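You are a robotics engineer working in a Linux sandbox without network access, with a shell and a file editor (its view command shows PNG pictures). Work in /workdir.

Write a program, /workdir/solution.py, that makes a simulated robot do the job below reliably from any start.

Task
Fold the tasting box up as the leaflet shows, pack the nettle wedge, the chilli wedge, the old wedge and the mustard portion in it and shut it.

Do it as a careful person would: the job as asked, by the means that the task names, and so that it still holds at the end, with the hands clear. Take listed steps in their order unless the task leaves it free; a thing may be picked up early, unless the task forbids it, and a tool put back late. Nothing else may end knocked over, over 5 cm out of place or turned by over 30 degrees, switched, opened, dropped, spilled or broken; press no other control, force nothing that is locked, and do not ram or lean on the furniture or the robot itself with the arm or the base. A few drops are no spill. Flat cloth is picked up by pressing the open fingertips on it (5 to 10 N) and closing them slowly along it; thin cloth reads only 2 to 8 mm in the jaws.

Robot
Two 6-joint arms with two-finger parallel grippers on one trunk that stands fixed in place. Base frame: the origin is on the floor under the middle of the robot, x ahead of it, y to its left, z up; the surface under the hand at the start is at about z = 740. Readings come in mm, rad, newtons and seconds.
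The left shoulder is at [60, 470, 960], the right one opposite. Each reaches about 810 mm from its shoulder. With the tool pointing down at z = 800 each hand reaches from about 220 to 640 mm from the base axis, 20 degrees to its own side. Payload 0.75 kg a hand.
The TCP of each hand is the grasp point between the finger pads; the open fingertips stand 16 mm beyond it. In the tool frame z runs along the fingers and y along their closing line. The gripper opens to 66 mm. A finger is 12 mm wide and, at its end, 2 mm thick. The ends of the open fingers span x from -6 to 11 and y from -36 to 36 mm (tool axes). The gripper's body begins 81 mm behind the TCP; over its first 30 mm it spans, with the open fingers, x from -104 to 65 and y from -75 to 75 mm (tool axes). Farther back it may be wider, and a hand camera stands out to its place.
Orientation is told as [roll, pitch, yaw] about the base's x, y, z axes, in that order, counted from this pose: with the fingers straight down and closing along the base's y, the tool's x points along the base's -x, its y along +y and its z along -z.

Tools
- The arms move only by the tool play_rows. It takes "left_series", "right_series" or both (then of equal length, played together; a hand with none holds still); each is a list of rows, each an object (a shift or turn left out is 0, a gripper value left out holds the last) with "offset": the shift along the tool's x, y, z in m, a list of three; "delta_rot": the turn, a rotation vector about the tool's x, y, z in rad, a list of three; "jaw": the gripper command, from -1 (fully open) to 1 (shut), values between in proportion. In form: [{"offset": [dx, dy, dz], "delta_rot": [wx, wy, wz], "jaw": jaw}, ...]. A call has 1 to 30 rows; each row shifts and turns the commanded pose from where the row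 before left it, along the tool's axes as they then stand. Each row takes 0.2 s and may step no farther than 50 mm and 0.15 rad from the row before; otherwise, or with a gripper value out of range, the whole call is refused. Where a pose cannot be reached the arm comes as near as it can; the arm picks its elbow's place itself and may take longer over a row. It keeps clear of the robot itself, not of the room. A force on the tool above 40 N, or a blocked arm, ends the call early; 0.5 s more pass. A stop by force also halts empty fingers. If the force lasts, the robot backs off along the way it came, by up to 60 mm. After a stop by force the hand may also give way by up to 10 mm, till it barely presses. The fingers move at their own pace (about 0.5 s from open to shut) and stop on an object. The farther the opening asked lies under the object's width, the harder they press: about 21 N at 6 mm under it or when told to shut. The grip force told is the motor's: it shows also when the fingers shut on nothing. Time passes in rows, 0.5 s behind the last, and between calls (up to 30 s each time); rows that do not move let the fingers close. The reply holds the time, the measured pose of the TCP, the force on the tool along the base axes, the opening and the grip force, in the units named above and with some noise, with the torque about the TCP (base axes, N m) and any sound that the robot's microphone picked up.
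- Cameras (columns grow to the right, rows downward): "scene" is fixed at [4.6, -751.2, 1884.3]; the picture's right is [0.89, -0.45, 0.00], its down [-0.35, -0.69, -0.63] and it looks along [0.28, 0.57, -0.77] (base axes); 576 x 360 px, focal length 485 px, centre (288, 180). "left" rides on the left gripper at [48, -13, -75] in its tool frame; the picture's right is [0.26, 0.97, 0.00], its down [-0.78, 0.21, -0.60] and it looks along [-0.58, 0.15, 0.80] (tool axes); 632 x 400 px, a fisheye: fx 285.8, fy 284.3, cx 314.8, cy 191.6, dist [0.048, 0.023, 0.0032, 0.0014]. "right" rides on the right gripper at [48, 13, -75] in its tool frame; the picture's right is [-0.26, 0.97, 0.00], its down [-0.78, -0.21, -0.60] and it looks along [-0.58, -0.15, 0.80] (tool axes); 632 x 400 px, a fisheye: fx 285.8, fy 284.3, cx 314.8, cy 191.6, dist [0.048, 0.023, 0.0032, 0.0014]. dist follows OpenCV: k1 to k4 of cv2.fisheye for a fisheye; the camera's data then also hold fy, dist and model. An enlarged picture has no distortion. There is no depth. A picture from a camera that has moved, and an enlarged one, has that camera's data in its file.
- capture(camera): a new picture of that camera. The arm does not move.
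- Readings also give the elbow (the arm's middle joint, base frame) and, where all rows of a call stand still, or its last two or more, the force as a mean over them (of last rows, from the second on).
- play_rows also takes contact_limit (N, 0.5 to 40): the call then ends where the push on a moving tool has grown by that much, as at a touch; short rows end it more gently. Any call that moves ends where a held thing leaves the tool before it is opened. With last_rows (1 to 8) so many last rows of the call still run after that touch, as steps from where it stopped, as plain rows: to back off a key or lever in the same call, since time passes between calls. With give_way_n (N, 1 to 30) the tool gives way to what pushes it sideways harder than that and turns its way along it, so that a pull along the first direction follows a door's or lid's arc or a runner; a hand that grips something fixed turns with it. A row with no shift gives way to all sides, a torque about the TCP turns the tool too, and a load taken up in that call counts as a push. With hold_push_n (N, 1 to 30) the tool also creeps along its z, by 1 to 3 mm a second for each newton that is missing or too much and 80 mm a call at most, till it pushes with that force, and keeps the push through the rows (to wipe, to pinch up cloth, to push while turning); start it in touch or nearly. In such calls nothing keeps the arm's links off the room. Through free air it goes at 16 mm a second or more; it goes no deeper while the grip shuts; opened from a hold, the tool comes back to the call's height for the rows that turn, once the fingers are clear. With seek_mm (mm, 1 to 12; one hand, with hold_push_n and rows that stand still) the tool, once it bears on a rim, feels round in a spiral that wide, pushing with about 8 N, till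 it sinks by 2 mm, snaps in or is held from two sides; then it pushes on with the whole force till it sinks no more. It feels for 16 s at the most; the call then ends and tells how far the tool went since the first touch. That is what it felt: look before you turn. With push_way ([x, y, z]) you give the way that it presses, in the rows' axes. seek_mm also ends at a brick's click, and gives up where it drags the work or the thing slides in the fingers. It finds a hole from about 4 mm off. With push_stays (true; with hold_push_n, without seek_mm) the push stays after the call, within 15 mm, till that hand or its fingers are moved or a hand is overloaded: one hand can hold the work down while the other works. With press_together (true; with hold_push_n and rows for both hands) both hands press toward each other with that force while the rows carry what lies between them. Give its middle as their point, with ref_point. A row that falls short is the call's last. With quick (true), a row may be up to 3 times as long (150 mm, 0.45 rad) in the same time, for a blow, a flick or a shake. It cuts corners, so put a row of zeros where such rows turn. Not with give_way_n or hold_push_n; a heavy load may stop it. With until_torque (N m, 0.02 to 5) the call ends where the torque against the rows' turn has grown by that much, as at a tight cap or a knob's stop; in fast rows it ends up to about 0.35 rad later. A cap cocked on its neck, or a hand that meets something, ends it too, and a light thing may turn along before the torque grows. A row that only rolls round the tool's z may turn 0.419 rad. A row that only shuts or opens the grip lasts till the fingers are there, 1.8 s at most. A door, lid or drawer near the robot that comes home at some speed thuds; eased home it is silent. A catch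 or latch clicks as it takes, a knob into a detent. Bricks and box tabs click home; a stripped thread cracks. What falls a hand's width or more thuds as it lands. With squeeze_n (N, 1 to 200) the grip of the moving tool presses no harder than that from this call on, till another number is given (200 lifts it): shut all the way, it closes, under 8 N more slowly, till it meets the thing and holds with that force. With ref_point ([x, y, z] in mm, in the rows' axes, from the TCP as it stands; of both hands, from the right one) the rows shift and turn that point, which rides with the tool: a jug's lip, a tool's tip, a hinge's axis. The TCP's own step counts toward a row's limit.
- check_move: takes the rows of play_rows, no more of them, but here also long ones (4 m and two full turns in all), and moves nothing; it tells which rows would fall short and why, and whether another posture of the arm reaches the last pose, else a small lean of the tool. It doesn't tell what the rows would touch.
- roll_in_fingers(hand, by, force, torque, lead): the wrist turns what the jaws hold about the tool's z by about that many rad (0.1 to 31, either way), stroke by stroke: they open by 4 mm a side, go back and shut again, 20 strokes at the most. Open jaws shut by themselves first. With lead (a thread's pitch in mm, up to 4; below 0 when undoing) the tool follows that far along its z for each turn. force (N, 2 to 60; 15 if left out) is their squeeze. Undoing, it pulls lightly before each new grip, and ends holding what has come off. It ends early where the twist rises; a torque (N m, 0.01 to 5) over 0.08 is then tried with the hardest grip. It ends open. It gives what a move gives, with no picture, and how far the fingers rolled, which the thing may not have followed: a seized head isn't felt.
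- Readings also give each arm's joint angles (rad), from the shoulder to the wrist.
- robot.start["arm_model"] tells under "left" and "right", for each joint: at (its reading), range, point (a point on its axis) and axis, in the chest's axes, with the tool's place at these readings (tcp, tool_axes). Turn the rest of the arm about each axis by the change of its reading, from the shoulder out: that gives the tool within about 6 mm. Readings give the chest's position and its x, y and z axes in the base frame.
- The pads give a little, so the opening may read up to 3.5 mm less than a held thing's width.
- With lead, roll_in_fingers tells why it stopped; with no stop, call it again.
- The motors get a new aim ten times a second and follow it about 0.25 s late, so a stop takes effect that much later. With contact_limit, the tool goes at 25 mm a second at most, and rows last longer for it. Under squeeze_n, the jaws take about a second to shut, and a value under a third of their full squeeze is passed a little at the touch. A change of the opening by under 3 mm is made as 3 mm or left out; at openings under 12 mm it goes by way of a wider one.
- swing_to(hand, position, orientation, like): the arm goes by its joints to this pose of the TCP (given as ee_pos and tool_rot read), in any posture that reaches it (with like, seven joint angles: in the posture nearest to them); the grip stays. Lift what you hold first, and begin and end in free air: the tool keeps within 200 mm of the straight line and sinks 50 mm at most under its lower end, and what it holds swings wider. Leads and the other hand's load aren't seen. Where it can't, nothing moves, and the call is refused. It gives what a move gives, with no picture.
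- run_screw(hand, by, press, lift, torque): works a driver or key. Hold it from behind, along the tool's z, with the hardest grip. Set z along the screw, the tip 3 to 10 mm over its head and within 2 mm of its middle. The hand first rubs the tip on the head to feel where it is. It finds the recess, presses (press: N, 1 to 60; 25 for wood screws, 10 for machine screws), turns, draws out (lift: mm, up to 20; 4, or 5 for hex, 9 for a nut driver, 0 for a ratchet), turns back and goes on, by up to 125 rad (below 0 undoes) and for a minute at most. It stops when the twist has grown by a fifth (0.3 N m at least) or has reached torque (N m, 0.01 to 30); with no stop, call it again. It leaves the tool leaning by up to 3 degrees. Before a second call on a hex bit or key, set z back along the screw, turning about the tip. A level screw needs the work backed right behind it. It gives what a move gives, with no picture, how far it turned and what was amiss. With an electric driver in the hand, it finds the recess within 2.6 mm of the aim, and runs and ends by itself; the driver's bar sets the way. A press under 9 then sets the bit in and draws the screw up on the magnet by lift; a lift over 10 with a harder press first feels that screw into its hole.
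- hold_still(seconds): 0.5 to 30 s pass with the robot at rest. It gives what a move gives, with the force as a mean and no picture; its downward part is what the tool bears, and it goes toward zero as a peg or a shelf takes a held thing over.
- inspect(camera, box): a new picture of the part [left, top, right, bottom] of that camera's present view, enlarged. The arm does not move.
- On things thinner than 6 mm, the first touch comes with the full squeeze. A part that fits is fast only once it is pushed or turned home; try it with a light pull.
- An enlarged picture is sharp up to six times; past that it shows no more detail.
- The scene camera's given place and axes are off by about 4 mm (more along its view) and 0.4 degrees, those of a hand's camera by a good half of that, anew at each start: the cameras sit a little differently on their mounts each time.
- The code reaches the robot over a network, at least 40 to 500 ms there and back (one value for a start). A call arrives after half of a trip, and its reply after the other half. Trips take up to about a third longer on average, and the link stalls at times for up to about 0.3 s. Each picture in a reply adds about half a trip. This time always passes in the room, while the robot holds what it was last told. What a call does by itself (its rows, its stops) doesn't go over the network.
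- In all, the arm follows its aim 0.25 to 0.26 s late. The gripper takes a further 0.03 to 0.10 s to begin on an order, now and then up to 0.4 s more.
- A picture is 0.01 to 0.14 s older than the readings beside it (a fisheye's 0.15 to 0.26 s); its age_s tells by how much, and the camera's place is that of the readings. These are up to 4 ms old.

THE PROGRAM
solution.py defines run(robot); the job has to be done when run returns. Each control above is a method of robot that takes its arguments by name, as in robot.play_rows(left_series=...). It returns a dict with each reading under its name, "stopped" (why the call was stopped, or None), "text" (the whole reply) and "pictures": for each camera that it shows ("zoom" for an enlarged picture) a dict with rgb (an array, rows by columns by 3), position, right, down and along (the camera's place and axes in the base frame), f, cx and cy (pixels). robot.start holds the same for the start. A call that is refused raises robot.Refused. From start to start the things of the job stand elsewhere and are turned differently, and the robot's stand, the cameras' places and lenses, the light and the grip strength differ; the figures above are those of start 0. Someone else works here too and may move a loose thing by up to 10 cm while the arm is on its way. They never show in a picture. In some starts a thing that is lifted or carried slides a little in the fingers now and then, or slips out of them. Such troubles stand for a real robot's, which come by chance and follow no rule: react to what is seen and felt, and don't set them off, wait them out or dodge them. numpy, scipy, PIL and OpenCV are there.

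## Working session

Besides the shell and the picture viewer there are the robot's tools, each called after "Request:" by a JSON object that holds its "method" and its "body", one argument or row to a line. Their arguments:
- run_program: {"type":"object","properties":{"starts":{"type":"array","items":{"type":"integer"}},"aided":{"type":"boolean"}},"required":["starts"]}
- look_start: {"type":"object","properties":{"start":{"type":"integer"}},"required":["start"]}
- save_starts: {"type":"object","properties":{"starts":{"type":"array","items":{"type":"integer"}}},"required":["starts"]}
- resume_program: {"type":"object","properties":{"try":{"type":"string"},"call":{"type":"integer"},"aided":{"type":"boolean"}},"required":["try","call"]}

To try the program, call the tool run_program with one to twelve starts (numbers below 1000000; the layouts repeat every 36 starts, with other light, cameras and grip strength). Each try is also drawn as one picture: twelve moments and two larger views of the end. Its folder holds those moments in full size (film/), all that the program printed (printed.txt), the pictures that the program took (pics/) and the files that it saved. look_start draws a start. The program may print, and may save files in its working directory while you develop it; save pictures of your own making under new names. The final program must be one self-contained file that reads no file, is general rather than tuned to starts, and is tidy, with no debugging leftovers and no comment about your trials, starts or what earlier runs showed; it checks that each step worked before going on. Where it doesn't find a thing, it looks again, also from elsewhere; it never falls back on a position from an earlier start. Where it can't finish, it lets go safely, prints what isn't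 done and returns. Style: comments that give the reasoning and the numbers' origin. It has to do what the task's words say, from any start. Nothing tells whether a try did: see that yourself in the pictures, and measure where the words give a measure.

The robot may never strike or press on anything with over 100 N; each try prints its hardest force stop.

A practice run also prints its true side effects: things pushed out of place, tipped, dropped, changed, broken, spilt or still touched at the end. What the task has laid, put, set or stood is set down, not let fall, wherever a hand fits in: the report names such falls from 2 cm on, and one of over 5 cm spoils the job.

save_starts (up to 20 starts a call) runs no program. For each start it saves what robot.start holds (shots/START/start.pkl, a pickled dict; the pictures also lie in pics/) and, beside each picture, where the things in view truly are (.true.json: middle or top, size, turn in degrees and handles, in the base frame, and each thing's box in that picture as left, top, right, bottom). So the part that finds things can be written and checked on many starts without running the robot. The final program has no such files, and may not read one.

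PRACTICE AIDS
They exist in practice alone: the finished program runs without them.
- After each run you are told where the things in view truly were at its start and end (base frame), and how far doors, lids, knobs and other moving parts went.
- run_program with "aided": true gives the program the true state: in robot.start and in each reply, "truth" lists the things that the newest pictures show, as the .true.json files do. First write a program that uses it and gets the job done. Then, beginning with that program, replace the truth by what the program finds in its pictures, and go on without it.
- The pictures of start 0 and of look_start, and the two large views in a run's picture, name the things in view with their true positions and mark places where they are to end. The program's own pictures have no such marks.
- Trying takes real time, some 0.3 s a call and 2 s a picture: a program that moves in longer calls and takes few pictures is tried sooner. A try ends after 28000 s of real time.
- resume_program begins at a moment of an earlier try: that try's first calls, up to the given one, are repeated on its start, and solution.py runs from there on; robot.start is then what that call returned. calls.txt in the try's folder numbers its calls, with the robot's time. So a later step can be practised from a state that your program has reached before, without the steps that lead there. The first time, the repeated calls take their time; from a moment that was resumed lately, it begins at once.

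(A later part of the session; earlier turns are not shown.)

Request:
{"method": "run_program", "body": {
  "starts": [137,144,145,146,147,148,149,150,151,152,153,154]
}}

```text
start 137: the program ran to its end; ended at 2300 s after 988 calls; force stops 0; side effects: none; picture: runs/125_start137/film.png
truly, at the start (base frame, mm): tasting box middle [384.0, 142.0, 741.0], turned -169.0 degrees; nettle wedge middle [661.0, 315.0, 752.0], turned 61.0 degrees; tasting box inside top [384.0, 140.0, 743.0], turned -169.0 degrees; chilli wedge middle [322.0, 460.0, 752.0], turned -44.0 degrees; old wedge middle [563.0, -494.0, 752.0], turned 117.0 degrees; mustard portion middle [290.0, -351.0, 752.0], turned 29.0 degrees; tasting box front wall middle [359.0, 262.0, 741.0], turned to -0.0 degrees (shut 90.0, open 0.0); tasting box wall top middle [353.0, 292.0, 741.0], turned to -0.0 degrees (shut 90.0, open 0.0); tasting box right lid wing middle [327.0, -120.0, 741.0], turned to 0.0 degrees (shut 90.0, open 0.0); tasting box inner wall middle [347.0, 321.0, 741.0], turned to -0.0 degrees (shut 90.0, open 0.0); tasting box right front ear middle [244.0, 238.0, 741.0], turned to -0.0 degrees (shut 90.0, open 0.0); tasting box lid middle [432.0, -95.0, 741.0], turned to 0.0 degrees (shut 90.0, open 0.0); tasting box right side middle [268.0, 118.0, 741.0], turned to 0.0 degrees (shut 90.0, open 0.0); tasting box left front ear middle [475.0, 285.0, 741.0], turned to -0.0 degrees (shut 90.0, open 0.0); tasting box right back ear middle [293.0, -2.0, 741.0], turned to 0.0 degrees (shut 90.0, open 0.0); tasting box left side middle [500.0, 165.0, 741.0], turned to 0.0 degrees (shut 90.0, open 0.0)
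truly, at the end (base frame, mm): tasting box middle [393.0, 4.0, 741.0], turned -179.0 degrees; tasting box inside top [393.0, 2.0, 743.0], turned -179.0 degrees; tasting box wall top middle [391.0, 97.0, 795.0], turned to 87.1 degrees (shut 90.0, open 0.0); tasting box front wall middle [391.0, 101.0, 768.0], turned to 89.5 degrees (shut 90.0, open 0.0); tasting box right back ear middle [333.0, -90.0, 768.0], turned to 91.3 degrees (shut 90.0, open 0.0); tasting box inner wall middle [391.0, 93.0, 769.0], turned to 92.1 degrees (shut 90.0, open 0.0); tasting box back wall middle [395.0, -94.0, 768.0], turned to 88.0 degrees (shut 90.0, open 0.0); tasting box lid flap middle [391.0, 89.0, 772.0], turned to 87.8 degrees (shut 90.0, open 0.0); tasting box left back ear middle [457.0, -86.0, 768.0], turned to 93.4 degrees (shut 90.0, open 0.0); tasting box lid middle [393.0, -3.0, 794.0], turned to 92.0 degrees (shut 90.0, open 0.0); tasting box right lid wing middle [306.0, -1.0, 774.0], turned to 91.3 degrees (shut 90.0, open 0.0); tasting box right side middle [301.0, 2.0, 768.0], turned to 89.5 degrees (shut 90.0, open 0.0)
truly, parts that move: tasting box front wall turns from 90 (shut) to 0 (open) degrees: -0 at the start, -0 to 90.5 on the way, 89.5 at the end; tasting box wall top turns from 90 (shut) to 0 (open) degrees: -0 at the start, -0.2 to 98 on the way, 87.1 at the end; tasting box right lid wing turns from 90 (shut) to 0 (open) degrees: 0 at the start, 0 to 154.5 on the way, 91.3 at the end; tasting box inner wall turns from 90 (shut) to 0 (open) degrees: -0 at the start, -1.6 to 109.8 on the way, 92.1 at the end; tasting box right front ear turns from 90 (shut) to 0 (open) degrees: -0 at the start, -43.7 to 151 on the way, 89.6 at the end; tasting box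 lid turns from 90 (shut) to 0 (open) degrees: 0 at the start, -1 to 92 on the way, 92 at the end; tasting box right side turns from 90 (shut) to 0 (open) degrees: 0 at the start, 0 to 150.6 on the way, 89.5 at the end; tasting box left front ear turns from 90 (shut) to 0 (open) degrees: -0 at the start, -62.7 to 161.6 on the way, 89.6 at the end
The box is folded, packed and shut.

start 144: the program ran to its end; ended at 1845 s after 933 calls; force stops 0; side effects: none; picture: runs/125_start144/film.png
truly, at the start (base frame, mm): tasting box middle [350.0, 127.0, 741.0], turned -164.0 degrees; nettle wedge middle [540.0, 332.0, 752.0], turned -100.0 degrees; tasting box inside top [351.0, 126.0, 743.0], turned -164.0 degrees; chilli wedge middle [288.0, 472.0, 752.0], turned -60.0 degrees; old wedge middle [564.0, -279.0, 752.0], turned -173.0 degrees; mustard portion middle [281.0, -340.0, 752.0], turned -65.0 degrees; tasting box front wall middle [316.0, 245.0, 741.0], turned to -0.0 degrees (shut 90.0, open 0.0); tasting box wall top middle [307.0, 274.0, 741.0], turned to -0.0 degrees (shut 90.0, open 0.0); tasting box left front ear middle [429.0, 278.0, 741.0], turned to -0.0 degrees (shut 90.0, open 0.0); tasting box inner wall middle [299.0, 302.0, 741.0], turned to 0.0 degrees (shut 90.0, open 0.0); tasting box left side middle [464.0, 161.0, 741.0], turned to 0.0 degrees (shut 90.0, open 0.0); tasting box right front ear middle [203.0, 211.0, 741.0], turned to -0.0 degrees (shut 90.0, open 0.0); tasting box right side middle [237.0, 94.0, 741.0], turned to 0.0 degrees (shut 90.0, open 0.0); tasting box right back ear middle [272.0, -24.0, 741.0], turned to 0.0 degrees (shut 90.0, open 0.0); tasting box right lid wing middle [316.0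, -138.0, 741.0], turned to 0.0 degrees (shut 90.0, open 0.0); tasting box back wall middle [385.0, 9.0, 741.0], turned to -0.0 degrees (shut 90.0, open 0.0)
truly, at the end (base frame, mm): tasting box middle [390.0, 6.0, 741.0], turned -179.0 degrees; tasting box inside top [390.0, 5.0, 743.0], turned -179.0 degrees; tasting box wall top middle [388.0, 100.0, 795.0], turned to 87.1 degrees (shut 90.0, open 0.0); tasting box front wall middle [388.0, 103.0, 768.0], turned to 89.5 degrees (shut 90.0, open 0.0); tasting box inner wall middle [388.0, 96.0, 769.0], turned to 92.1 degrees (shut 90.0, open 0.0); tasting box lid flap middle [389.0, 92.0, 770.0], turned to 87.3 degrees (shut 90.0, open 0.0); tasting box right back ear middle [329.0, -87.0, 768.0], turned to 91.7 degrees (shut 90.0, open 0.0); tasting box back wall middle [392.0, -91.0, 768.0], turned to 88.1 degrees (shut 90.0, open 0.0); tasting box left back ear middle [454.0, -84.0, 768.0], turned to 93.3 degrees (shut 90.0, open 0.0); ring weight middle [515.0, -682.0, 750.0], turned -90.0 degrees; tasting box lid middle [390.0, 0.0, 793.0], turned to 92.6 degrees (shut 90.0, open 0.0); tasting box right side middle [298.0, 5.0, 768.0], turned to 89.5 degrees (shut 90.0, open 0.0); tasting box right lid wing middle [304.0, 1.0, 773.0], turned to 92.2 degrees (shut 90.0, open 0.0)
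truly, parts that move: tasting box front wall turns from 90 (shut) to 0 (open) degrees: -0 at the start, -0 to 90.5 on the way, 89.5 at the end; tasting box wall top turns from 90 (shut) to 0 (open) degrees: -0 at the start, -0 to 98 on the way, 87.1 at the end; tasting box left front ear turns from 90 (shut) to 0 (open) degrees: -0 at the start, -56.3 to 157.7 on the way, 89.6 at the end; tasting box inner wall turns from 90 (shut) to 0 (open) degrees: 0 at the start, 0 to 109.9 on the way, 92.1 at the end; tasting box left side turns from 90 (shut) to 0 (open) degrees: 0 at the start, 0 to 153.7 on the way, 89.9 at the end; tasting box right front ear turns from 90 (shut) to 0 (open) degrees: -0 at the start, -47.7 to 150 on the way, 89.6 at the end; tasting box right side turns from 90 (shut) to 0 (open) degrees: 0 at the start, 0 to 151.6 on the way, 89.5 at the end; tasting box right back ear turns from 90 (shut) to 0 (open) degrees: 0 at the start, -47.6 to 156.3 on the way, 91.7 at the end
The box is folded, packed and shut.

start 145: the program ran to its end; ended at 1968 s after 1044 calls; force stops 0; side effects: none; picture: runs/125_start145/film.png
truly, at the start (base frame, mm): tasting box middle [382.0, -10.0, 741.0], turned 145.0 degrees; nettle wedge middle [583.0, 299.0, 752.0], turned 155.0 degrees; tasting box inside top [381.0, -12.0, 743.0], turned 145.0 degrees; chilli wedge middle [424.0, 317.0, 752.0], turned 64.0 degrees; old wedge middle [571.0, -379.0, 752.0], turned 147.0 degrees; mustard portion middle [407.0, -346.0, 752.0], turned 40.0 degrees; tasting box right side middle [286.0, 58.0, 741.0], turned to 0.0 degrees (shut 90.0, open 0.0); tasting box back wall middle [311.0, -111.0, 741.0], turned to -0.0 degrees (shut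 90.0, open 0.0); tasting box right front ear middle [356.0, 158.0, 741.0], turned to -0.0 degrees (shut 90.0, open 0.0); tasting box lid middle [243.0, -207.0, 741.0], turned to 0.0 degrees (shut 90.0, open 0.0); tasting box right back ear middle [215.0, -42.0, 741.0], turned to 0.0 degrees (shut 90.0, open 0.0); tasting box right lid wing middle [153.0, -148.0, 741.0], turned to 0.0 degrees (shut 90.0, open 0.0); tasting box left back ear middle [408.0, -178.0, 741.0], turned to 0.0 degrees (shut 90.0, open 0.0); tasting box left lid wing middle [329.0, -272.0, 741.0], turned to 0.0 degrees (shut 90.0, open 0.0); tasting box front wall middle [453.0, 91.0, 741.0], turned to -0.0 degrees (shut 90.0, open 0.0); tasting box wall top middle [471.0, 115.0, 741.0], turned to -0.0 degrees (shut 90.0, open 0.0)
truly, at the end (base frame, mm): tasting box middle [390.0, 10.0, 741.0], turned -179.0 degrees; tasting box inside top [390.0, 8.0, 743.0], turned -179.0 degrees; tasting box wall top middle [388.0, 103.0, 795.0], turned to 86.0 degrees (shut 90.0, open 0.0); tasting box front wall middle [388.0, 107.0, 768.0], turned to 89.5 degrees (shut 90.0, open 0.0); tasting box inner wall middle [388.0, 99.0, 769.0], turned to 93.2 degrees (shut 90.0, open 0.0); tasting box lid flap middle [388.0, 95.0, 767.0], turned to 85.8 degrees (shut 90.0, open 0.0); tasting box right back ear middle [328.0, -85.0, 768.0], turned to 89.5 degrees (shut 90.0, open 0.0); tasting box back wall middle [391.0, -88.0, 768.0], turned to 87.7 degrees (shut 90.0, open 0.0); tasting box left back ear middle [453.0, -83.0, 768.0], turned to 89.5 degrees (shut 90.0, open 0.0); tasting box lid middle [390.0, 3.0, 792.0], turned to 94.0 degrees (shut 90.0, open 0.0); tasting box right side middle [298.0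, 9.0, 768.0], turned to 89.6 degrees (shut 90.0, open 0.0); tasting box right lid wing middle [303.0, 4.0, 771.0], turned to 90.7 degrees (shut 90.0, open 0.0)
truly, parts that move: tasting box right side turns from 90 (shut) to 0 (open) degrees: 0 at the start, 0 to 150.8 on the way, 89.6 at the end; tasting box back wall turns from 90 (shut) to 0 (open) degrees: -0 at the start, -0.3 to 90.6 on the way, 87.7 at the end; tasting box right front ear turns from 90 (shut) to 0 (open) degrees: -0 at the start, -44.1 to 149.6 on the way, 89.6 at the end; tasting box lid turns from 90 (shut) to 0 (open) degrees: 0 at the start, -1.4 to 94 on the way, 94 at the end; tasting box right back ear turns from 90 (shut) to 0 (open) degrees: 0 at the start, -44.1 to 154.9 on the way, 89.5 at the end; tasting box right lid wing turns from 90 (shut) to 0 (open) degrees: 0 at the start, 0 to 153.7 on the way, 90.7 at the end; tasting box left back ear turns from 90 (shut) to 0 (open) degrees: 0 at the start, -46.4 to 161.1 on the way, 89.5 at the end; tasting box left lid wing turns from 90 (shut) to 0 (open) degrees: 0 at the start, 0 to 155.7 on the way, 90.8 at the end
The box is folded, packed and shut.

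start 146: the program ran to its end; ended at 1739 s after 921 calls; force stops 0; side effects: none; picture: runs/125_start146/film.png
truly, at the start (base frame, mm): tasting box middle [448.0, 90.0, 741.0], turned -169.0 degrees; nettle wedge middle [455.0, 498.0, 752.0], turned -49.0 degrees; tasting box inside top [448.0, 88.0, 743.0], turned -169.0 degrees; chilli wedge middle [593.0, 379.0, 752.0], turned -173.0 degrees; old wedge middle [676.0, -387.0, 752.0], turned 58.0 degrees; mustard portion middle [359.0, -387.0, 752.0], turned -62.0 degrees; tasting box right back ear middle [355.0, -53.0, 741.0], turned to 0.0 degrees (shut 90.0, open 0.0); tasting box front wall middle [425.0, 211.0, 741.0], turned to -0.0 degrees (shut 90.0, open 0.0); tasting box right lid wing middle [389.0, -171.0, 741.0], turned to 0.0 degrees (shut 90.0, open 0.0); tasting box right front ear middle [309.0, 188.0, 741.0], turned to -0.0 degrees (shut 90.0, open 0.0); tasting box wall top middle [419.0, 240.0, 741.0], turned to -0.0 degrees (shut 90.0, open 0.0); tasting box right side middle [332.0, 67.0, 741.0], turned to 0.0 degrees (shut 90.0, open 0.0); tasting box back wall middle [471.0, -31.0, 741.0], turned to -0.0 degrees (shut 90.0, open 0.0); tasting box inner wall middle [414.0, 269.0, 741.0], turned to -0.0 degrees (shut 90.0, open 0.0); tasting box lid middle [494.0, -147.0, 741.0], turned to 0.0 degrees (shut 90.0, open 0.0); tasting box left front ear middle [541.0, 232.0, 741.0], turned to -0.0 degrees (shut 90.0, open 0.0)
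truly, at the end (base frame, mm): tasting box middle [384.0, 17.0, 741.0], turned -179.0 degrees; tasting box inside top [384.0, 15.0, 743.0], turned -179.0 degrees; tasting box wall top middle [383.0, 111.0, 795.0], turned to 89.4 degrees (shut 90.0, open 0.0); tasting box front wall middle [383.0, 114.0, 768.0], turned to 89.5 degrees (shut 90.0, open 0.0); tasting box lid flap middle [383.0, 102.0, 773.0], turned to 87.9 degrees (shut 90.0, open 0.0); tasting box right back ear middle [323.0, -77.0, 768.0], turned to 90.2 degrees (shut 90.0, open 0.0); tasting box back wall middle [386.0, -80.0, 768.0], turned to 88.0 degrees (shut 90.0, open 0.0); tasting box left back ear middle [448.0, -74.0, 768.0], turned to 92.9 degrees (shut 90.0, open 0.0); tasting box lid middle [384.0, 10.0, 795.0], turned to 91.9 degrees (shut 90.0, open 0.0); tasting box right lid wing middle [298.0, 13.0, 774.0], turned to 92.5 degrees (shut 90.0, open 0.0); tasting box right side middle [293.0, 16.0, 768.0], turned to 89.5 degrees (shut 90.0, open 0.0)
truly, parts that move: tasting box right back ear turns from 90 (shut) to 0 (open) degrees: 0 at the start, -44.6 to 153.8 on the way, 90.2 at the end; tasting box front wall turns from 90 (shut) to 0 (open) degrees: -0 at the start, -0 to 90.5 on the way, 89.5 at the end; tasting box right lid wing turns from 90 (shut) to 0 (open) degrees: 0 at the start, 0 to 156.4 on the way, 92.5 at the end; tasting box right front ear turns from 90 (shut) to 0 (open) degrees: -0 at the start, -44.6 to 154.8 on the way, 89.6 at the end; tasting box wall top turns from 90 (shut) to 0 (open) degrees: -0 at the start, -0 to 98.1 on the way, 89.4 at the end; tasting box right side turns from 90 (shut) to 0 (open) degrees: 0 at the start, 0 to 150.9 on the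 way, 89.5 at the end; tasting box back wall turns from 90 (shut) to 0 (open) degrees: -0 at the start, -0.3 to 90.5 on the way, 88 at the end; tasting box inner wall turns from 90 (shut) to 0 (open) degrees: -0 at the start, -0 to 110 on the way, 89.8 at the end
The box is folded, packed and shut.

start 147: the program ran to its end; ended at 2040 s after 894 calls; force stops 0; side effects: none; picture: runs/125_start147/film.png
truly, at the start (base frame, mm): tasting box middle [448.0, 100.0, 741.0], turned -177.0 degrees; nettle wedge middle [562.0, 390.0, 752.0], turned -35.0 degrees; tasting box inside top [448.0, 98.0, 743.0], turned -177.0 degrees; chilli wedge middle [410.0, 439.0, 752.0], turned 139.0 degrees; old wedge middle [377.0, -422.0, 752.0], turned -114.0 degrees; mustard portion middle [697.0, -453.0, 752.0], turned -32.0 degrees; tasting box right front ear middle [323.0, 216.0, 741.0], turned to -0.0 degrees (shut 90.0, open 0.0); tasting box front wall middle [441.0, 223.0, 741.0], turned to -0.0 degrees (shut 90.0, open 0.0); tasting box right side middle [330.0, 93.0, 741.0], turned to 0.0 degrees (shut 90.0, open 0.0); tasting box wall top middle [439.0, 253.0, 741.0], turned to -0.0 degrees (shut 90.0, open 0.0); tasting box inner wall middle [438.0, 282.0, 741.0], turned to -0.0 degrees (shut 90.0, open 0.0); tasting box right lid wing middle [354.0, -151.0, 741.0], turned to 0.0 degrees (shut 90.0, open 0.0); tasting box right back ear middle [337.0, -29.0, 741.0], turned to 0.0 degrees (shut 90.0, open 0.0); tasting box lid middle [461.0, -141.0, 741.0], turned to 0.0 degrees (shut 90.0, open 0.0); tasting box left front ear middle [559.0, 229.0, 741.0], turned to -0.0 degrees (shut 90.0, open 0.0); tasting box back wall middle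 [455.0, -23.0, 741.0], turned to -0.0 degrees (shut 90.0, open 0.0)
truly, at the end (base frame, mm): tasting box middle [394.0, 9.0, 741.0], turned -179.0 degrees; tasting box inside top [394.0, 7.0, 743.0], turned -179.0 degrees; tasting box wall top middle [391.0, 102.0, 795.0], turned to 87.0 degrees (shut 90.0, open 0.0); tasting box front wall middle [391.0, 105.0, 768.0], turned to 89.5 degrees (shut 90.0, open 0.0); tasting box inner wall middle [391.0, 98.0, 769.0], turned to 92.2 degrees (shut 90.0, open 0.0); tasting box lid flap middle [391.0, 94.0, 769.0], turned to 86.4 degrees (shut 90.0, open 0.0); tasting box right back ear middle [334.0, -86.0, 768.0], turned to 89.5 degrees (shut 90.0, open 0.0); tasting box back wall middle [396.0, -89.0, 768.0], turned to 87.7 degrees (shut 90.0, open 0.0); tasting box left back ear middle [458.0, -83.0, 768.0], turned to 89.6 degrees (shut 90.0, open 0.0); tasting box lid middle [394.0, 2.0, 793.0], turned to 93.4 degrees (shut 90.0, open 0.0); tasting box right side middle [302.0, 6.0, 768.0], turned to 89.6 degrees (shut 90.0, open 0.0); tasting box right lid wing middle [308.0, 2.0, 772.0], turned to 93.3 degrees (shut 90.0, open 0.0)
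truly, parts that move: tasting box right front ear turns from 90 (shut) to 0 (open) degrees: -0 at the start, -44.7 to 155.7 on the way, 89.6 at the end; tasting box front wall turns from 90 (shut) to 0 (open) degrees: -0 at the start, -0 to 90.5 on the way, 89.5 at the end; tasting box right side turns from 90 (shut) to 0 (open) degrees: 0 at the start, 0 to 150.9 on the way, 89.6 at the end; tasting box wall top turns from 90 (shut) to 0 (open) degrees: -0 at the start, -0 to 98 on the way, 87 at the end; tasting box inner wall turns from 90 (shut) to 0 (open) degrees: -0 at the start, -1.6 to 109.9 on the way, 92.2 at the end; tasting box right lid wing turns from 90 (shut) to 0 (open) degrees: 0 at the start, 0 to 158 on the way, 93.3 at the end; tasting box right back ear turns from 90 (shut) to 0 (open) degrees: 0 at the start, -44.6 to 154.3 on the way, 89.5 at the end; tasting box lid turns from 90 (shut) to 0 (open) degrees: 0 at the start, -1.4 to 94 on the way, 93.4 at the end
The box is folded, packed and shut.

start 148: the program ran to its end; ended at 2126 s after 1066 calls; force stops 0; side effects: none; picture: runs/125_start148/film.png
truly, at the start (base frame, mm): tasting box middle [368.0, 132.0, 741.0], turned -177.0 degrees; nettle wedge middle [566.0, 489.0, 752.0], turned 43.0 degrees; tasting box inside top [368.0, 130.0, 743.0], turned -177.0 degrees; chilli wedge middle [397.0, 421.0, 752.0], turned -165.0 degrees; old wedge middle [619.0, -325.0, 752.0], turned -54.0 degrees; mustard portion middle [342.0, -352.0, 752.0], turned 61.0 degrees; tasting box lid middle [379.0, -109.0, 741.0], turned to 0.0 degrees (shut 90.0, open 0.0); tasting box right lid wing middle [271.0, -118.0, 741.0], turned to 0.0 degrees (shut 90.0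, open 0.0); tasting box back wall middle [373.0, 9.0, 741.0], turned to -0.0 degrees (shut 90.0, open 0.0); tasting box lid flap middle [384.0, -223.0, 741.0], turned to 0.0 degrees (shut 90.0, open 0.0); tasting box right back ear middle [255.0, 4.0, 741.0], turned to 0.0 degrees (shut 90.0, open 0.0); tasting box inner wall middle [359.0, 314.0, 741.0], turned to -0.0 degrees (shut 90.0, open 0.0); tasting box left lid wing middle [487.0, -108.0, 741.0], turned to 0.0 degrees (shut 90.0, open 0.0); tasting box wall top middle [360.0, 285.0, 741.0], turned to -0.0 degrees (shut 90.0, open 0.0); tasting box left front ear middle [480.0, 260.0, 741.0], turned to -0.0 degrees (shut 90.0, open 0.0); tasting box front wall middle [362.0, 255.0, 741.0], turned to -0.0 degrees (shut 90.0, open 0.0)
truly, at the end (base frame, mm): tasting box middle [391.0, 9.0, 741.0], turned -179.0 degrees; tasting box inside top [391.0, 7.0, 743.0], turned -179.0 degrees; mustard portion middle [345.0, -38.0, 755.0], turned 63.0 degrees; tasting box wall top middle [390.0, 103.0, 795.0], turned to 86.5 degrees (shut 90.0, open 0.0); tasting box front wall middle [390.0, 106.0, 768.0], turned to 89.5 degrees (shut 90.0, open 0.0); tasting box inner wall middle [390.0, 99.0, 769.0], turned to 92.7 degrees (shut 90.0, open 0.0); tasting box right back ear middle [331.0, -84.0, 768.0], turned to 91.9 degrees (shut 90.0, open 0.0); tasting box lid flap middle [390.0, 94.0, 774.0], turned to 88.1 degrees (shut 90.0, open 0.0); tasting box back wall middle [393.0, -89.0, 768.0], turned to 87.9 degrees (shut 90.0, open 0.0); tasting box lid middle [391.0, 2.0, 795.0], turned to 91.6 degrees (shut 90.0, open 0.0); ring weight middle [515.0, -732.0, 750.0], turned -90.0 degrees; tasting box right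 lid wing middle [305.0, 4.0, 774.0], turned to 92.6 degrees (shut 90.0, open 0.0); tasting box right side middle [300.0, 7.0, 768.0], turned to 89.5 degrees (shut 90.0, open 0.0)
truly, parts that move: tasting box lid turns from 90 (shut) to 0 (open) degrees: 0 at the start, -0.1 to 91.6 on the way, 91.6 at the end; tasting box right lid wing turns from 90 (shut) to 0 (open) degrees: 0 at the start, 0 to 158 on the way, 92.6 at the end; tasting box back wall turns from 90 (shut) to 0 (open) degrees: -0 at the start, -0.8 to 90.6 on the way, 87.9 at the end; tasting box lid flap turns from 90 (shut) to 0 (open) degrees: 0 at the start, 0 to 123.4 on the way, 88.1 at the end; tasting box right back ear turns from 90 (shut) to 0 (open) degrees: 0 at the start, -41.4 to 156.8 on the way, 91.9 at the end; tasting box inner wall turns from 90 (shut) to 0 (open) degrees: -0 at the start, -0.7 to 110 on the way, 92.7 at the end; tasting box left lid wing turns from 90 (shut) to 0 (open) degrees: 0 at the start, 0 to 159.4 on the way, 93.4 at the end; tasting box wall top turns from 90 (shut) to 0 (open) degrees: -0 at the start, -0.9 to 97.8 on the way, 86.5 at the end
The box is folded, packed and shut.

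start 149: the program ran to its end; ended at 2067 s after 917 calls; force stops 0; side effects: none; picture: runs/125_start149/film.png
truly, at the start (base frame, mm): tasting box middle [403.0, 104.0, 741.0], turned 161.0 degrees; nettle wedge middle [531.0, 407.0, 752.0], turned 111.0 degrees; tasting box inside top [403.0, 102.0, 743.0], turned 161.0 degrees; chilli wedge middle [425.0, 424.0, 752.0], turned -98.0 degrees; old wedge middle [579.0, -427.0, 752.0], turned -113.0 degrees; mustard portion middle [431.0, -330.0, 752.0], turned -5.0 degrees; tasting box right lid wing middle [223.0, -94.0, 741.0], turned to 0.0 degrees (shut 90.0, open 0.0); tasting box right back ear middle [252.0, 25.0, 741.0], turned to 0.0 degrees (shut 90.0, open 0.0); tasting box lid middle [326.0, -125.0, 741.0], turned to 0.0 degrees (shut 90.0, open 0.0); tasting box back wall middle [364.0, -13.0, 741.0], turned to -0.0 degrees (shut 90.0, open 0.0); tasting box right side middle [291.0, 142.0, 741.0], turned to 0.0 degrees (shut 90.0, open 0.0); tasting box right front ear middle [331.0, 258.0, 741.0], turned to -0.0 degrees (shut 90.0, open 0.0); tasting box front wall middle [443.0, 220.0, 741.0], turned to -0.0 degrees (shut 90.0, open 0.0); tasting box lid flap middle [290.0, -232.0, 741.0], turned to 0.0 degrees (shut 90.0, open 0.0); tasting box left lid wing middle [427.0, -163.0, 741.0], turned to 0.0 degrees (shut 90.0, open 0.0); tasting box wall top middle [452.0, 249.0, 741.0], turned to -0.0 degrees (shut 90.0, open 0.0)
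truly, at the end (base frame, mm): tasting box middle [393.0, 9.0, 741.0], turned -179.0 degrees; tasting box inside top [393.0, 7.0, 743.0], turned -179.0 degrees; tasting box wall top middle [392.0, 102.0, 795.0], turned to 85.7 degrees (shut 90.0, open 0.0); tasting box front wall middle [392.0, 106.0, 768.0], turned to 89.5 degrees (shut 90.0, open 0.0); tasting box inner wall middle [393.0, 99.0, 769.0], turned to 93.5 degrees (shut 90.0, open 0.0); tasting box lid flap middle [393.0, 94.0, 774.0], turned to 88.2 degrees (shut 90.0, open 0.0); tasting box right back ear middle [332.0, -84.0, 768.0], turned to 91.5 degrees (shut 90.0, open 0.0); tasting box back wall middle [394.0, -89.0, 768.0], turned to 87.9 degrees (shut 90.0, open 0.0); tasting box left back ear middle [456.0, -82.0, 768.0], turned to 92.6 degrees (shut 90.0, open 0.0); tasting box lid middle [393.0, 2.0, 795.0], turned to 91.5 degrees (shut 90.0, open 0.0); tasting box right lid wing middle [308.0, 5.0, 775.0], turned to 93.3 degrees (shut 90.0, open 0.0); tasting box right side middle [302.0, 8.0, 768.0], turned to 89.5 degrees (shut 90.0, open 0.0)
truly, parts that move: tasting box right lid wing turns from 90 (shut) to 0 (open) degrees: 0 at the start, 0 to 156.5 on the way, 93.3 at the end; tasting box right back ear turns from 90 (shut) to 0 (open) degrees: 0 at the start, -46.3 to 155.5 on the way, 91.5 at the end; tasting box lid turns from 90 (shut) to 0 (open) degrees: 0 at the start, -1.1 to 91.8 on the way, 91.5 at the end; tasting box back wall turns from 90 (shut) to 0 (open) degrees: -0 at the start, -0.6 to 90.6 on the way, 87.9 at the end; tasting box right side turns from 90 (shut) to 0 (open) degrees: 0 at the start, 0 to 151.3 on the way, 89.5 at the end; tasting box right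 front ear turns from 90 (shut) to 0 (open) degrees: -0 at the start, -46.4 to 156.3 on the way, 89.6 at the end; tasting box front wall turns from 90 (shut) to 0 (open) degrees: -0 at the start, -0 to 90.5 on the way, 89.5 at the end; tasting box lid flap turns from 90 (shut) to 0 (open) degrees: 0 at the start, 0 to 125.2 on the way, 88.2 at the end
The box is folded, packed and shut.

start 150: the program ran to its end; ended at 1805 s after 926 calls; force stops 0; side effects: none; picture: runs/125_start150/film.png
truly, at the start (base frame, mm): tasting box middle [422.0, -38.0, 741.0], turned 146.0 degrees; nettle wedge middle [486.0, 273.0, 752.0], turned 7.0 degrees; tasting box inside top [421.0, -39.0, 743.0], turned 146.0 degrees; chilli wedge middle [300.0, 385.0, 752.0], turned -33.0 degrees; old wedge middle [345.0, -456.0, 752.0], turned 77.0 degrees; mustard portion middle [485.0, -396.0, 752.0], turned -85.0 degrees; tasting box left lid wing middle [374.0, -301.0, 741.0], turned to 0.0 degrees (shut 90.0, open 0.0); tasting box right front ear middle [394.0, 130.0, 741.0], turned to -0.0 degrees (shut 90.0, open 0.0); tasting box left back ear middle [451.0, -205.0, 741.0], turned to 0.0 degrees (shut 90.0, open 0.0); tasting box right side middle [325.0, 29.0, 741.0], turned to 0.0 degrees (shut 90.0, open 0.0); tasting box lid middle [287.0, -237.0, 741.0], turned to 0.0 degrees (shut 90.0, open 0.0); tasting box back wall middle [353.0, -140.0, 741.0], turned to -0.0 degrees (shut 90.0, open 0.0); tasting box front wall middle [492.0, 64.0, 741.0], turned to -0.0 degrees (shut 90.0, open 0.0); tasting box wall top middle [508.0, 89.0, 741.0], turned to -0.0 degrees (shut 90.0, open 0.0); tasting box left side middle [520.0, -104.0, 741.0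], turned to 0.0 degrees (shut 90.0, open 0.0); tasting box lid flap middle [223.0, -331.0, 741.0], turned to 0.0 degrees (shut 90.0, open 0.0)
truly, at the end (base frame, mm): tasting box middle [391.0, 10.0, 741.0], turned -178.0 degrees; tasting box inside top [391.0, 8.0, 743.0], turned -178.0 degrees; old wedge middle [429.0, -24.0, 755.0], turned -42.0 degrees; tasting box wall top middle [388.0, 103.0, 795.0], turned to 88.1 degrees (shut 90.0, open 0.0); tasting box front wall middle [388.0, 107.0, 768.0], turned to 89.5 degrees (shut 90.0, open 0.0); tasting box lid flap middle [388.0, 95.0, 776.0], turned to 88.3 degrees (shut 90.0, open 0.0); tasting box right back ear middle [332.0, -86.0, 768.0], turned to 89.5 degrees (shut 90.0, open 0.0); tasting box back wall middle [395.0, -88.0, 768.0], turned to 87.6 degrees (shut 90.0, open 0.0); tasting box left back ear middle [457.0, -81.0, 768.0], turned to 90.0 degrees (shut 90.0, open 0.0); tasting box lid middle [391.0, 3.0, 796.0], turned to 91.2 degrees (shut 90.0, open 0.0); tasting box right lid wing middle [305.0, 4.0, 776.0], turned to 93.3 degrees (shut 90.0, open 0.0); tasting box right side middle [299.0, 7.0, 768.0], turned to 89.5 degrees (shut 90.0, open 0.0)
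truly, parts that move: tasting box left lid wing turns from 90 (shut) to 0 (open) degrees: 0 at the start, 0 to 160 on the way, 91.9 at the end; tasting box right front ear turns from 90 (shut) to 0 (open) degrees: -0 at the start, -45.2 to 151.6 on the way, 89.6 at the end; tasting box left back ear turns from 90 (shut) to 0 (open) degrees: 0 at the start, -54.7 to 160.7 on the way, 90 at the end; tasting box right side turns from 90 (shut) to 0 (open) degrees: 0 at the start, 0 to 150.8 on the way, 89.5 at the end; tasting box lid turns from 90 (shut) to 0 (open) degrees: 0 at the start, 0 to 91.6 on the way, 91.2 at the end; tasting box back wall turns from 90 (shut) to 0 (open) degrees: -0 at the start, -0.7 to 90.5 on the way, 87.6 at the end; tasting box front wall turns from 90 (shut) to 0 (open) degrees: -0 at the start, -0 to 90.5 on the way, 89.5 at the end; tasting box wall top turns from 90 (shut) to 0 (open) degrees: -0 at the start, -0.1 to 97.8 on the way, 88.1 at the end
The box is folded, packed and shut.

start 151: the program ran to its end; ended at 1752 s after 910 calls; force stops 0; side effects: none; picture: runs/125_start151/film.png
truly, at the start (base frame, mm): tasting box middle [471.0, 109.0, 741.0], turned 171.0 degrees; nettle wedge middle [667.0, 384.0, 752.0], turned -165.0 degrees; tasting box inside top [470.0, 108.0, 743.0], turned 171.0 degrees; chilli wedge middle [451.0, 410.0, 752.0], turned -143.0 degrees; old wedge middle [529.0, -438.0, 752.0], turned 9.0 degrees; mustard portion middle [418.0, -361.0, 752.0], turned 89.0 degrees; tasting box right side middle [354.0, 127.0, 741.0], turned to 0.0 degrees (shut 90.0, open 0.0); tasting box right lid wing middle [327.0, -117.0, 741.0], turned to 0.0 degrees (shut 90.0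, open 0.0); tasting box right front ear middle [372.0, 248.0, 741.0], turned to -0.0 degrees (shut 90.0, open 0.0); tasting box right back ear middle [336.0, 6.0, 741.0], turned to 0.0 degrees (shut 90.0, open 0.0); tasting box lid middle [435.0, -129.0, 741.0], turned to 0.0 degrees (shut 90.0, open 0.0); tasting box front wall middle [489.0, 231.0, 741.0], turned to -0.0 degrees (shut 90.0, open 0.0); tasting box back wall middle [452.0, -12.0, 741.0], turned to -0.0 degrees (shut 90.0, open 0.0); tasting box wall top middle [493.0, 261.0, 741.0], turned to -0.0 degrees (shut 90.0, open 0.0); tasting box inner wall middle [498.0, 290.0, 741.0], turned to -0.0 degrees (shut 90.0, open 0.0); tasting box lid flap middle [418.0, -241.0, 741.0], turned to 0.0 degrees (shut 90.0, open 0.0)
truly, at the end (base frame, mm): tasting box middle [387.0, 12.0, 741.0], turned -179.0 degrees; tasting box inside top [387.0, 10.0, 743.0], turned -179.0 degrees; tasting box wall top middle [386.0, 105.0, 795.0], turned to 87.8 degrees (shut 90.0, open 0.0); tasting box front wall middle [386.0, 108.0, 768.0], turned to 89.5 degrees (shut 90.0, open 0.0); tasting box lid flap middle [386.0, 97.0, 776.0], turned to 88.4 degrees (shut 90.0, open 0.0); tasting box right back ear middle [326.0, -83.0, 768.0], turned to 89.9 degrees (shut 90.0, open 0.0); tasting box back wall middle [389.0, -86.0, 768.0], turned to 87.6 degrees (shut 90.0, open 0.0); tasting box left back ear middle [451.0, -80.0, 768.0], turned to 90.3 degrees (shut 90.0, open 0.0); tasting box lid middle [388.0, 4.0, 796.0], turned to 91.1 degrees (shut 90.0, open 0.0); tasting box right lid wing middle [301.0, 7.0, 776.0], turned to 92.4 degrees (shut 90.0, open 0.0); tasting box right side middle [296.0, 10.0, 768.0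], turned to 89.5 degrees (shut 90.0, open 0.0)
truly, parts that move: tasting box right side turns from 90 (shut) to 0 (open) degrees: 0 at the start, 0 to 150.1 on the way, 89.5 at the end; tasting box right lid wing turns from 90 (shut) to 0 (open) degrees: 0 at the start, 0 to 155 on the way, 92.4 at the end; tasting box right front ear turns from 90 (shut) to 0 (open) degrees: -0 at the start, -41.9 to 151.6 on the way, 89.6 at the end; tasting box right back ear turns from 90 (shut) to 0 (open) degrees: 0 at the start, -41.9 to 153.8 on the way, 89.9 at the end; tasting box lid turns from 90 (shut) to 0 (open) degrees: 0 at the start, -0.1 to 91.6 on the way, 91.1 at the end; tasting box front wall turns from 90 (shut) to 0 (open) degrees: -0 at the start, -0 to 90.5 on the way, 89.5 at the end; tasting box back wall turns from 90 (shut) to 0 (open) degrees: -0 at the start, -0.5 to 90.5 on the way, 87.6 at the end; tasting box wall top turns from 90 (shut) to 0 (open) degrees: -0 at the start, -0 to 98.2 on the way, 87.8 at the end
The box is folded, packed and shut.

start 152: the program ran to its end; ended at 1795 s after 917 calls; force stops 0; side effects: none; picture: runs/125_start152/film.png
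truly, at the start (base frame, mm): tasting box middle [422.0, 58.0, 741.0], turned 175.0 degrees; nettle wedge middle [663.0, 301.0, 752.0], turned 140.0 degrees; tasting box inside top [422.0, 57.0, 743.0], turned 175.0 degrees; chilli wedge middle [471.0, 359.0, 752.0], turned 60.0 degrees; old wedge middle [567.0, -344.0, 752.0], turned 134.0 degrees; mustard portion middle [404.0, -506.0, 752.0], turned 100.0 degrees; tasting box lid middle [403.0, -182.0, 741.0], turned to 0.0 degrees (shut 90.0, open 0.0); tasting box back wall middle [412.0, -65.0, 741.0], turned to -0.0 degrees (shut 90.0, open 0.0); tasting box wall top middle [434.0, 211.0, 741.0], turned to -0.0 degrees (shut 90.0, open 0.0); tasting box inner wall middle [436.0, 240.0, 741.0], turned to -0.0 degrees (shut 90.0, open 0.0); tasting box front wall middle [432.0, 181.0, 741.0], turned to -0.0 degrees (shut 90.0, open 0.0); tasting box right lid wing middle [295.0, -177.0, 741.0], turned to 0.0 degrees (shut 90.0, open 0.0); tasting box left lid wing middle [510.0, -194.0, 741.0], turned to 0.0 degrees (shut 90.0, open 0.0); tasting box right back ear middle [295.0, -55.0, 741.0], turned to 0.0 degrees (shut 90.0, open 0.0); tasting box right front ear middle [314.0, 190.0, 741.0], turned to -0.0 degrees (shut 90.0, open 0.0); tasting box lid flap middle [394.0, -295.0, 741.0], turned to 0.0 degrees (shut 90.0, open 0.0)
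truly, at the end (base frame, mm): tasting box middle [398.0, 13.0, 741.0], turned -179.0 degrees; tasting box inside top [398.0, 11.0, 743.0], turned -179.0 degrees; old wedge middle [363.0, -24.0, 755.0], turned -135.0 degrees; tasting box wall top middle [397.0, 106.0, 795.0], turned to 86.2 degrees (shut 90.0, open 0.0); tasting box right front ear middle [335.0, 105.0, 768.0], turned to 89.6 degrees (shut 90.0, open 0.0); tasting box front wall middle [397.0, 109.0, 768.0], turned to 89.5 degrees (shut 90.0, open 0.0); tasting box inner wall middle [397.0, 102.0, 769.0], turned to 93.0 degrees (shut 90.0, open 0.0); tasting box lid flap middle [397.0, 98.0, 773.0], turned to 88.1 degrees (shut 90.0, open 0.0); tasting box right back ear middle [338.0, -81.0, 768.0], turned to 90.8 degrees (shut 90.0, open 0.0); tasting box back wall middle [400.0, -85.0, 768.0], turned to 88.1 degrees (shut 90.0, open 0.0); tasting box left back ear middle [462.0, -77.0, 768.0], turned to 94.1 degrees (shut 90.0, open 0.0); tasting box lid middle [399.0, 6.0, 795.0], turned to 91.7 degrees (shut 90.0, open 0.0); tasting box right lid wing middle [313.0, 8.0, 774.0], turned to 93.0 degrees (shut 90.0, open 0.0); tasting box right side middle [307.0, 11.0, 768.0], turned to 90.1 degrees (shut 90.0, open 0.0)
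truly, parts that move: tasting box lid turns from 90 (shut) to 0 (open) degrees: 0 at the start, -0.1 to 91.7 on the way, 91.7 at the end; tasting box back wall turns from 90 (shut) to 0 (open) degrees: -0 at the start, -0.6 to 90.5 on the way, 88.1 at the end; tasting box wall top turns from 90 (shut) to 0 (open) degrees: -0 at the start, -0.7 to 98.3 on the way, 86.2 at the end; tasting box inner wall turns from 90 (shut) to 0 (open) degrees: -0 at the start, -1.1 to 109.9 on the way, 93 at the end; tasting box front wall turns from 90 (shut) to 0 (open) degrees: -0 at the start, -0 to 90.6 on the way, 89.5 at the end; tasting box right lid wing turns from 90 (shut) to 0 (open) degrees: 0 at the start, 0 to 156.2 on the way, 93 at the end; tasting box left lid wing turns from 90 (shut) to 0 (open) degrees: 0 at the start, 0 to 160.5 on the way, 93.4 at the end; tasting box right back ear turns from 90 (shut) to 0 (open) degrees: 0 at the start, -44.3 to 154.9 on the way, 90.8 at the end
The box is folded, packed and shut.

start 153: the program ran to its end; ended at 1911 s after 931 calls; force stops 0; side effects: none; picture: runs/125_start153/film.png
truly, at the start (base frame, mm): tasting box middle [411.0, 51.0, 741.0], turned -157.0 degrees; nettle wedge middle [592.0, 401.0, 752.0], turned -31.0 degrees; tasting box inside top [412.0, 49.0, 743.0], turned -157.0 degrees; chilli wedge middle [604.0, 296.0, 752.0], turned -35.0 degrees; old wedge middle [444.0, -470.0, 752.0], turned -2.0 degrees; mustard portion middle [340.0, -370.0, 752.0], turned -17.0 degrees; tasting box right back ear middle [352.0, -109.0, 741.0], turned to 0.0 degrees (shut 90.0, open 0.0); tasting box right lid wing middle [410.0, -217.0, 741.0], turned to 0.0 degrees (shut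 90.0, open 0.0); tasting box right side middle [303.0, 4.0, 741.0], turned to 0.0 degrees (shut 90.0, open 0.0); tasting box back wall middle [460.0, -63.0, 741.0], turned to -0.0 degrees (shut 90.0, open 0.0); tasting box front wall middle [362.0, 164.0, 741.0], turned to -0.0 degrees (shut 90.0, open 0.0); tasting box right front ear middle [254.0, 116.0, 741.0], turned to -0.0 degrees (shut 90.0, open 0.0); tasting box wall top middle [350.0, 191.0, 741.0], turned to -0.0 degrees (shut 90.0, open 0.0); tasting box lid middle [507.0, -171.0, 741.0], turned to 0.0 degrees (shut 90.0, open 0.0); tasting box inner wall middle [339.0, 218.0, 741.0], turned to -0.0 degrees (shut 90.0, open 0.0); tasting box left front ear middle [471.0, 210.0, 741.0], turned to -0.0 degrees (shut 90.0, open 0.0)
truly, at the end (base frame, mm): tasting box middle [393.0, 20.0, 741.0], turned -179.0 degrees; tasting box inside top [393.0, 18.0, 743.0], turned -179.0 degrees; mustard portion middle [350.0, -22.0, 755.0], turned -16.0 degrees; tasting box wall top middle [392.0, 113.0, 795.0], turned to 88.4 degrees (shut 90.0, open 0.0); tasting box front wall middle [392.0, 116.0, 768.0], turned to 89.5 degrees (shut 90.0, open 0.0); tasting box lid flap middle [392.0, 105.0, 775.0], turned to 88.4 degrees (shut 90.0, open 0.0); tasting box right back ear middle [331.0, -73.0, 768.0], turned to 92.4 degrees (shut 90.0, open 0.0); tasting box back wall middle [394.0, -78.0, 768.0], turned to 87.9 degrees (shut 90.0, open 0.0); tasting box left back ear middle [456.0, -72.0, 768.0], turned to 92.5 degrees (shut 90.0, open 0.0); tasting box lid middle [393.0, 13.0, 796.0], turned to 91.3 degrees (shut 90.0, open 0.0); tasting box right lid wing middle [306.0, 15.0, 775.0], turned to 91.7 degrees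 (shut 90.0, open 0.0); tasting box right side middle [301.0, 18.0, 768.0], turned to 89.6 degrees (shut 90.0, open 0.0)
truly, parts that move: tasting box right back ear turns from 90 (shut) to 0 (open) degrees: 0 at the start, -45 to 157.8 on the way, 92.4 at the end; tasting box right lid wing turns from 90 (shut) to 0 (open) degrees: 0 at the start, 0 to 157 on the way, 91.7 at the end; tasting box right side turns from 90 (shut) to 0 (open) degrees: 0 at the start, 0 to 150.9 on the way, 89.6 at the end; tasting box back wall turns from 90 (shut) to 0 (open) degrees: -0 at the start, -0.3 to 90.6 on the way, 87.9 at the end; tasting box front wall turns from 90 (shut) to 0 (open) degrees: -0 at the start, -0 to 90.5 on the way, 89.5 at the end; tasting box right front ear turns from 90 (shut) to 0 (open) degrees: -0 at the start, -45.1 to 153.8 on the way, 89.6 at the end; tasting box wall top turns from 90 (shut) to 0 (open) degrees: -0 at the start, -0.8 to 97.8 on the way, 88.4 at the end; tasting box lid turns from 90 (shut) to 0 (open) degrees: 0 at the start, -0.1 to 91.5 on the way, 91.3 at the end
The box is folded, packed and shut.

start 154: the program ran to its end; ended at 1909 s after 969 calls; force stops 0; side effects: none; picture: runs/125_start154/film.png
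truly, at the start (base frame, mm): tasting box middle [435.0, 76.0, 741.0], turned -171.0 degrees; nettle wedge middle [483.0, 387.0, 752.0], turned -156.0 degrees; tasting box inside top [435.0, 75.0, 743.0], turned -171.0 degrees; chilli wedge middle [387.0, 391.0, 752.0], turned 85.0 degrees; old wedge middle [611.0, -428.0, 752.0], turned -108.0 degrees; mustard portion middle [368.0, -367.0, 752.0], turned 53.0 degrees; tasting box right front ear middle [299.0, 179.0, 741.0], turned to -0.0 degrees (shut 90.0, open 0.0); tasting box right side middle [318.0, 58.0, 741.0], turned to 0.0 degrees (shut 90.0, open 0.0); tasting box front wall middle [415.0, 198.0, 741.0], turned to -0.0 degrees (shut 90.0, open 0.0); tasting box wall top middle [411.0, 228.0, 741.0], turned to -0.0 degrees (shut 90.0, open 0.0); tasting box right back ear middle [337.0, -63.0, 741.0], turned to 0.0 degrees (shut 90.0, open 0.0); tasting box inner wall middle [406.0, 257.0, 741.0], turned to -0.0 degrees (shut 90.0, open 0.0); tasting box right lid wing middle [366.0, -182.0, 741.0], turned to 0.0 degrees (shut 90.0, open 0.0); tasting box back wall middle [454.0, -45.0, 741.0], turned to -0.0 degrees (shut 90.0, open 0.0); tasting box left front ear middle [532.0, 216.0, 741.0], turned to -0.0 degrees (shut 90.0, open 0.0); tasting box left side middle [551.0, 95.0, 741.0], turned to 0.0 degrees (shut 90.0, open 0.0)
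truly, at the end (base frame, mm): tasting box middle [393.0, 7.0, 741.0], turned -179.0 degrees; tasting box inside top [393.0, 5.0, 743.0], turned -179.0 degrees; tasting box wall top middle [391.0, 100.0, 795.0], turned to 87.7 degrees (shut 90.0, open 0.0); tasting box front wall middle [391.0, 104.0, 768.0], turned to 89.5 degrees (shut 90.0, open 0.0); tasting box lid flap middle [391.0, 92.0, 774.0], turned to 88.3 degrees (shut 90.0, open 0.0); tasting box right back ear middle [333.0, -87.0, 768.0], turned to 90.5 degrees (shut 90.0, open 0.0); tasting box back wall middle [395.0, -91.0, 768.0], turned to 87.9 degrees (shut 90.0, open 0.0); tasting box lid middle [393.0, 0.0, 795.0], turned to 91.5 degrees (shut 90.0, open 0.0); tasting box right lid wing middle [307.0, 2.0, 775.0], turned to 92.0 degrees (shut 90.0, open 0.0); tasting box right side middle [302.0, 5.0, 768.0], turned to 89.9 degrees (shut 90.0, open 0.0)
truly, parts that move: tasting box right front ear turns from 90 (shut) to 0 (open) degrees: -0 at the start, -48.2 to 154.2 on the way, 89.6 at the end; tasting box right side turns from 90 (shut) to 0 (open) degrees: 0 at the start, 0 to 151.8 on the way, 89.9 at the end; tasting box front wall turns from 90 (shut) to 0 (open) degrees: -0 at the start, -0 to 90.5 on the way, 89.5 at the end; tasting box wall top turns from 90 (shut) to 0 (open) degrees: -0 at the start, -0 to 98 on the way, 87.7 at the end; tasting box right back ear turns from 90 (shut) to 0 (open) degrees: 0 at the start, -48.1 to 154.3 on the way, 90.5 at the end; tasting box inner wall turns from 90 (shut) to 0 (open) degrees: -0 at the start, -1.6 to 109.3 on the way, 91.5 at the end; tasting box right lid wing turns from 90 (shut) to 0 (open) degrees: 0 at the start,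 0 to 156.4 on the way, 92 at the end; tasting box back wall turns from 90 (shut) to 0 (open) degrees: -0 at the start, -0.2 to 90.5 on the way, 87.9 at the end
The box is folded, packed and shut.
```

```bash
cd /workdir; cmp solution.py dev/old/final_125.py && echo "solution.py = final_125"; cmp solution.py runs/125_start154/solution.py && echo "same as the one tried"; cat dev/inside.py; python3 dev/inside.py 125; python3 - <<'E'
import glob
from PIL import Image, ImageDraw
runs = sorted(glob.glob('/workdir/runs/125_start*'))
W = Image.new('RGB', (4 * 400, 3 * 300))
for i, r in enumerate(runs):
    im = Image.open(sorted(glob.glob(r + '/film/*.png'))[-1]).convert('RGB')
    w, h = im.size
    im = im.crop((int(w * .2), int(h * .12), int(w * .8), int(h * .84))).resize((400, 300), Image.LANCZOS)
    ImageDraw.Draw(im).text((4, 4), r.split('start')[-1], fill='yellow')
    W.paste(im, (400 * (i % 4), 300 * (i // 4)))
W.save('/tmp/ends.png')
E
```

```text
solution.py = final_125
same as the one tried
"""python3 dev/inside.py RUN : montage of the tray, as the left camera saw it last before the lid was raised"""
import glob, json, sys, re
import numpy as np
from PIL import Image, ImageDraw
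dirs = sorted(glob.glob(f'/workdir/runs/{sys.argv[1]}_start*'), key=lambda d: int(d.split('start')[1]))
W = Image.new('RGB', (420 * 4, 330 * ((len(dirs) + 3) // 4)))
for k, d in enumerate(dirs):
    files = sorted(glob.glob(d + '/pics/*_left.png'), key=lambda f: int(f.split('/')[-1].split('_')[0]))
    pos = [json.load(open(f[:-3] + 'json'))['position'] for f in files]
    last = np.array(pos[-1])
    same = [i for i in range(len(files) - 6, len(files)) if np.linalg.norm(np.array(pos[i]) - last) < 40]
    i = same[-3] if len(same) >= 3 else same[0]
    im = Image.open(files[i]).convert('RGB').crop((130, 0, 500, 290)).resize((420, 330), Image.LANCZOS)
    ImageDraw.Draw(im).text((4, 4), d.split('/')[-1] + ' ' + files[i].split('/')[-1], fill=(255, 0, 0))
    W.paste(im, (k % 4 * 420, k // 4 * 330))
W.save('/tmp/inside.png')
```

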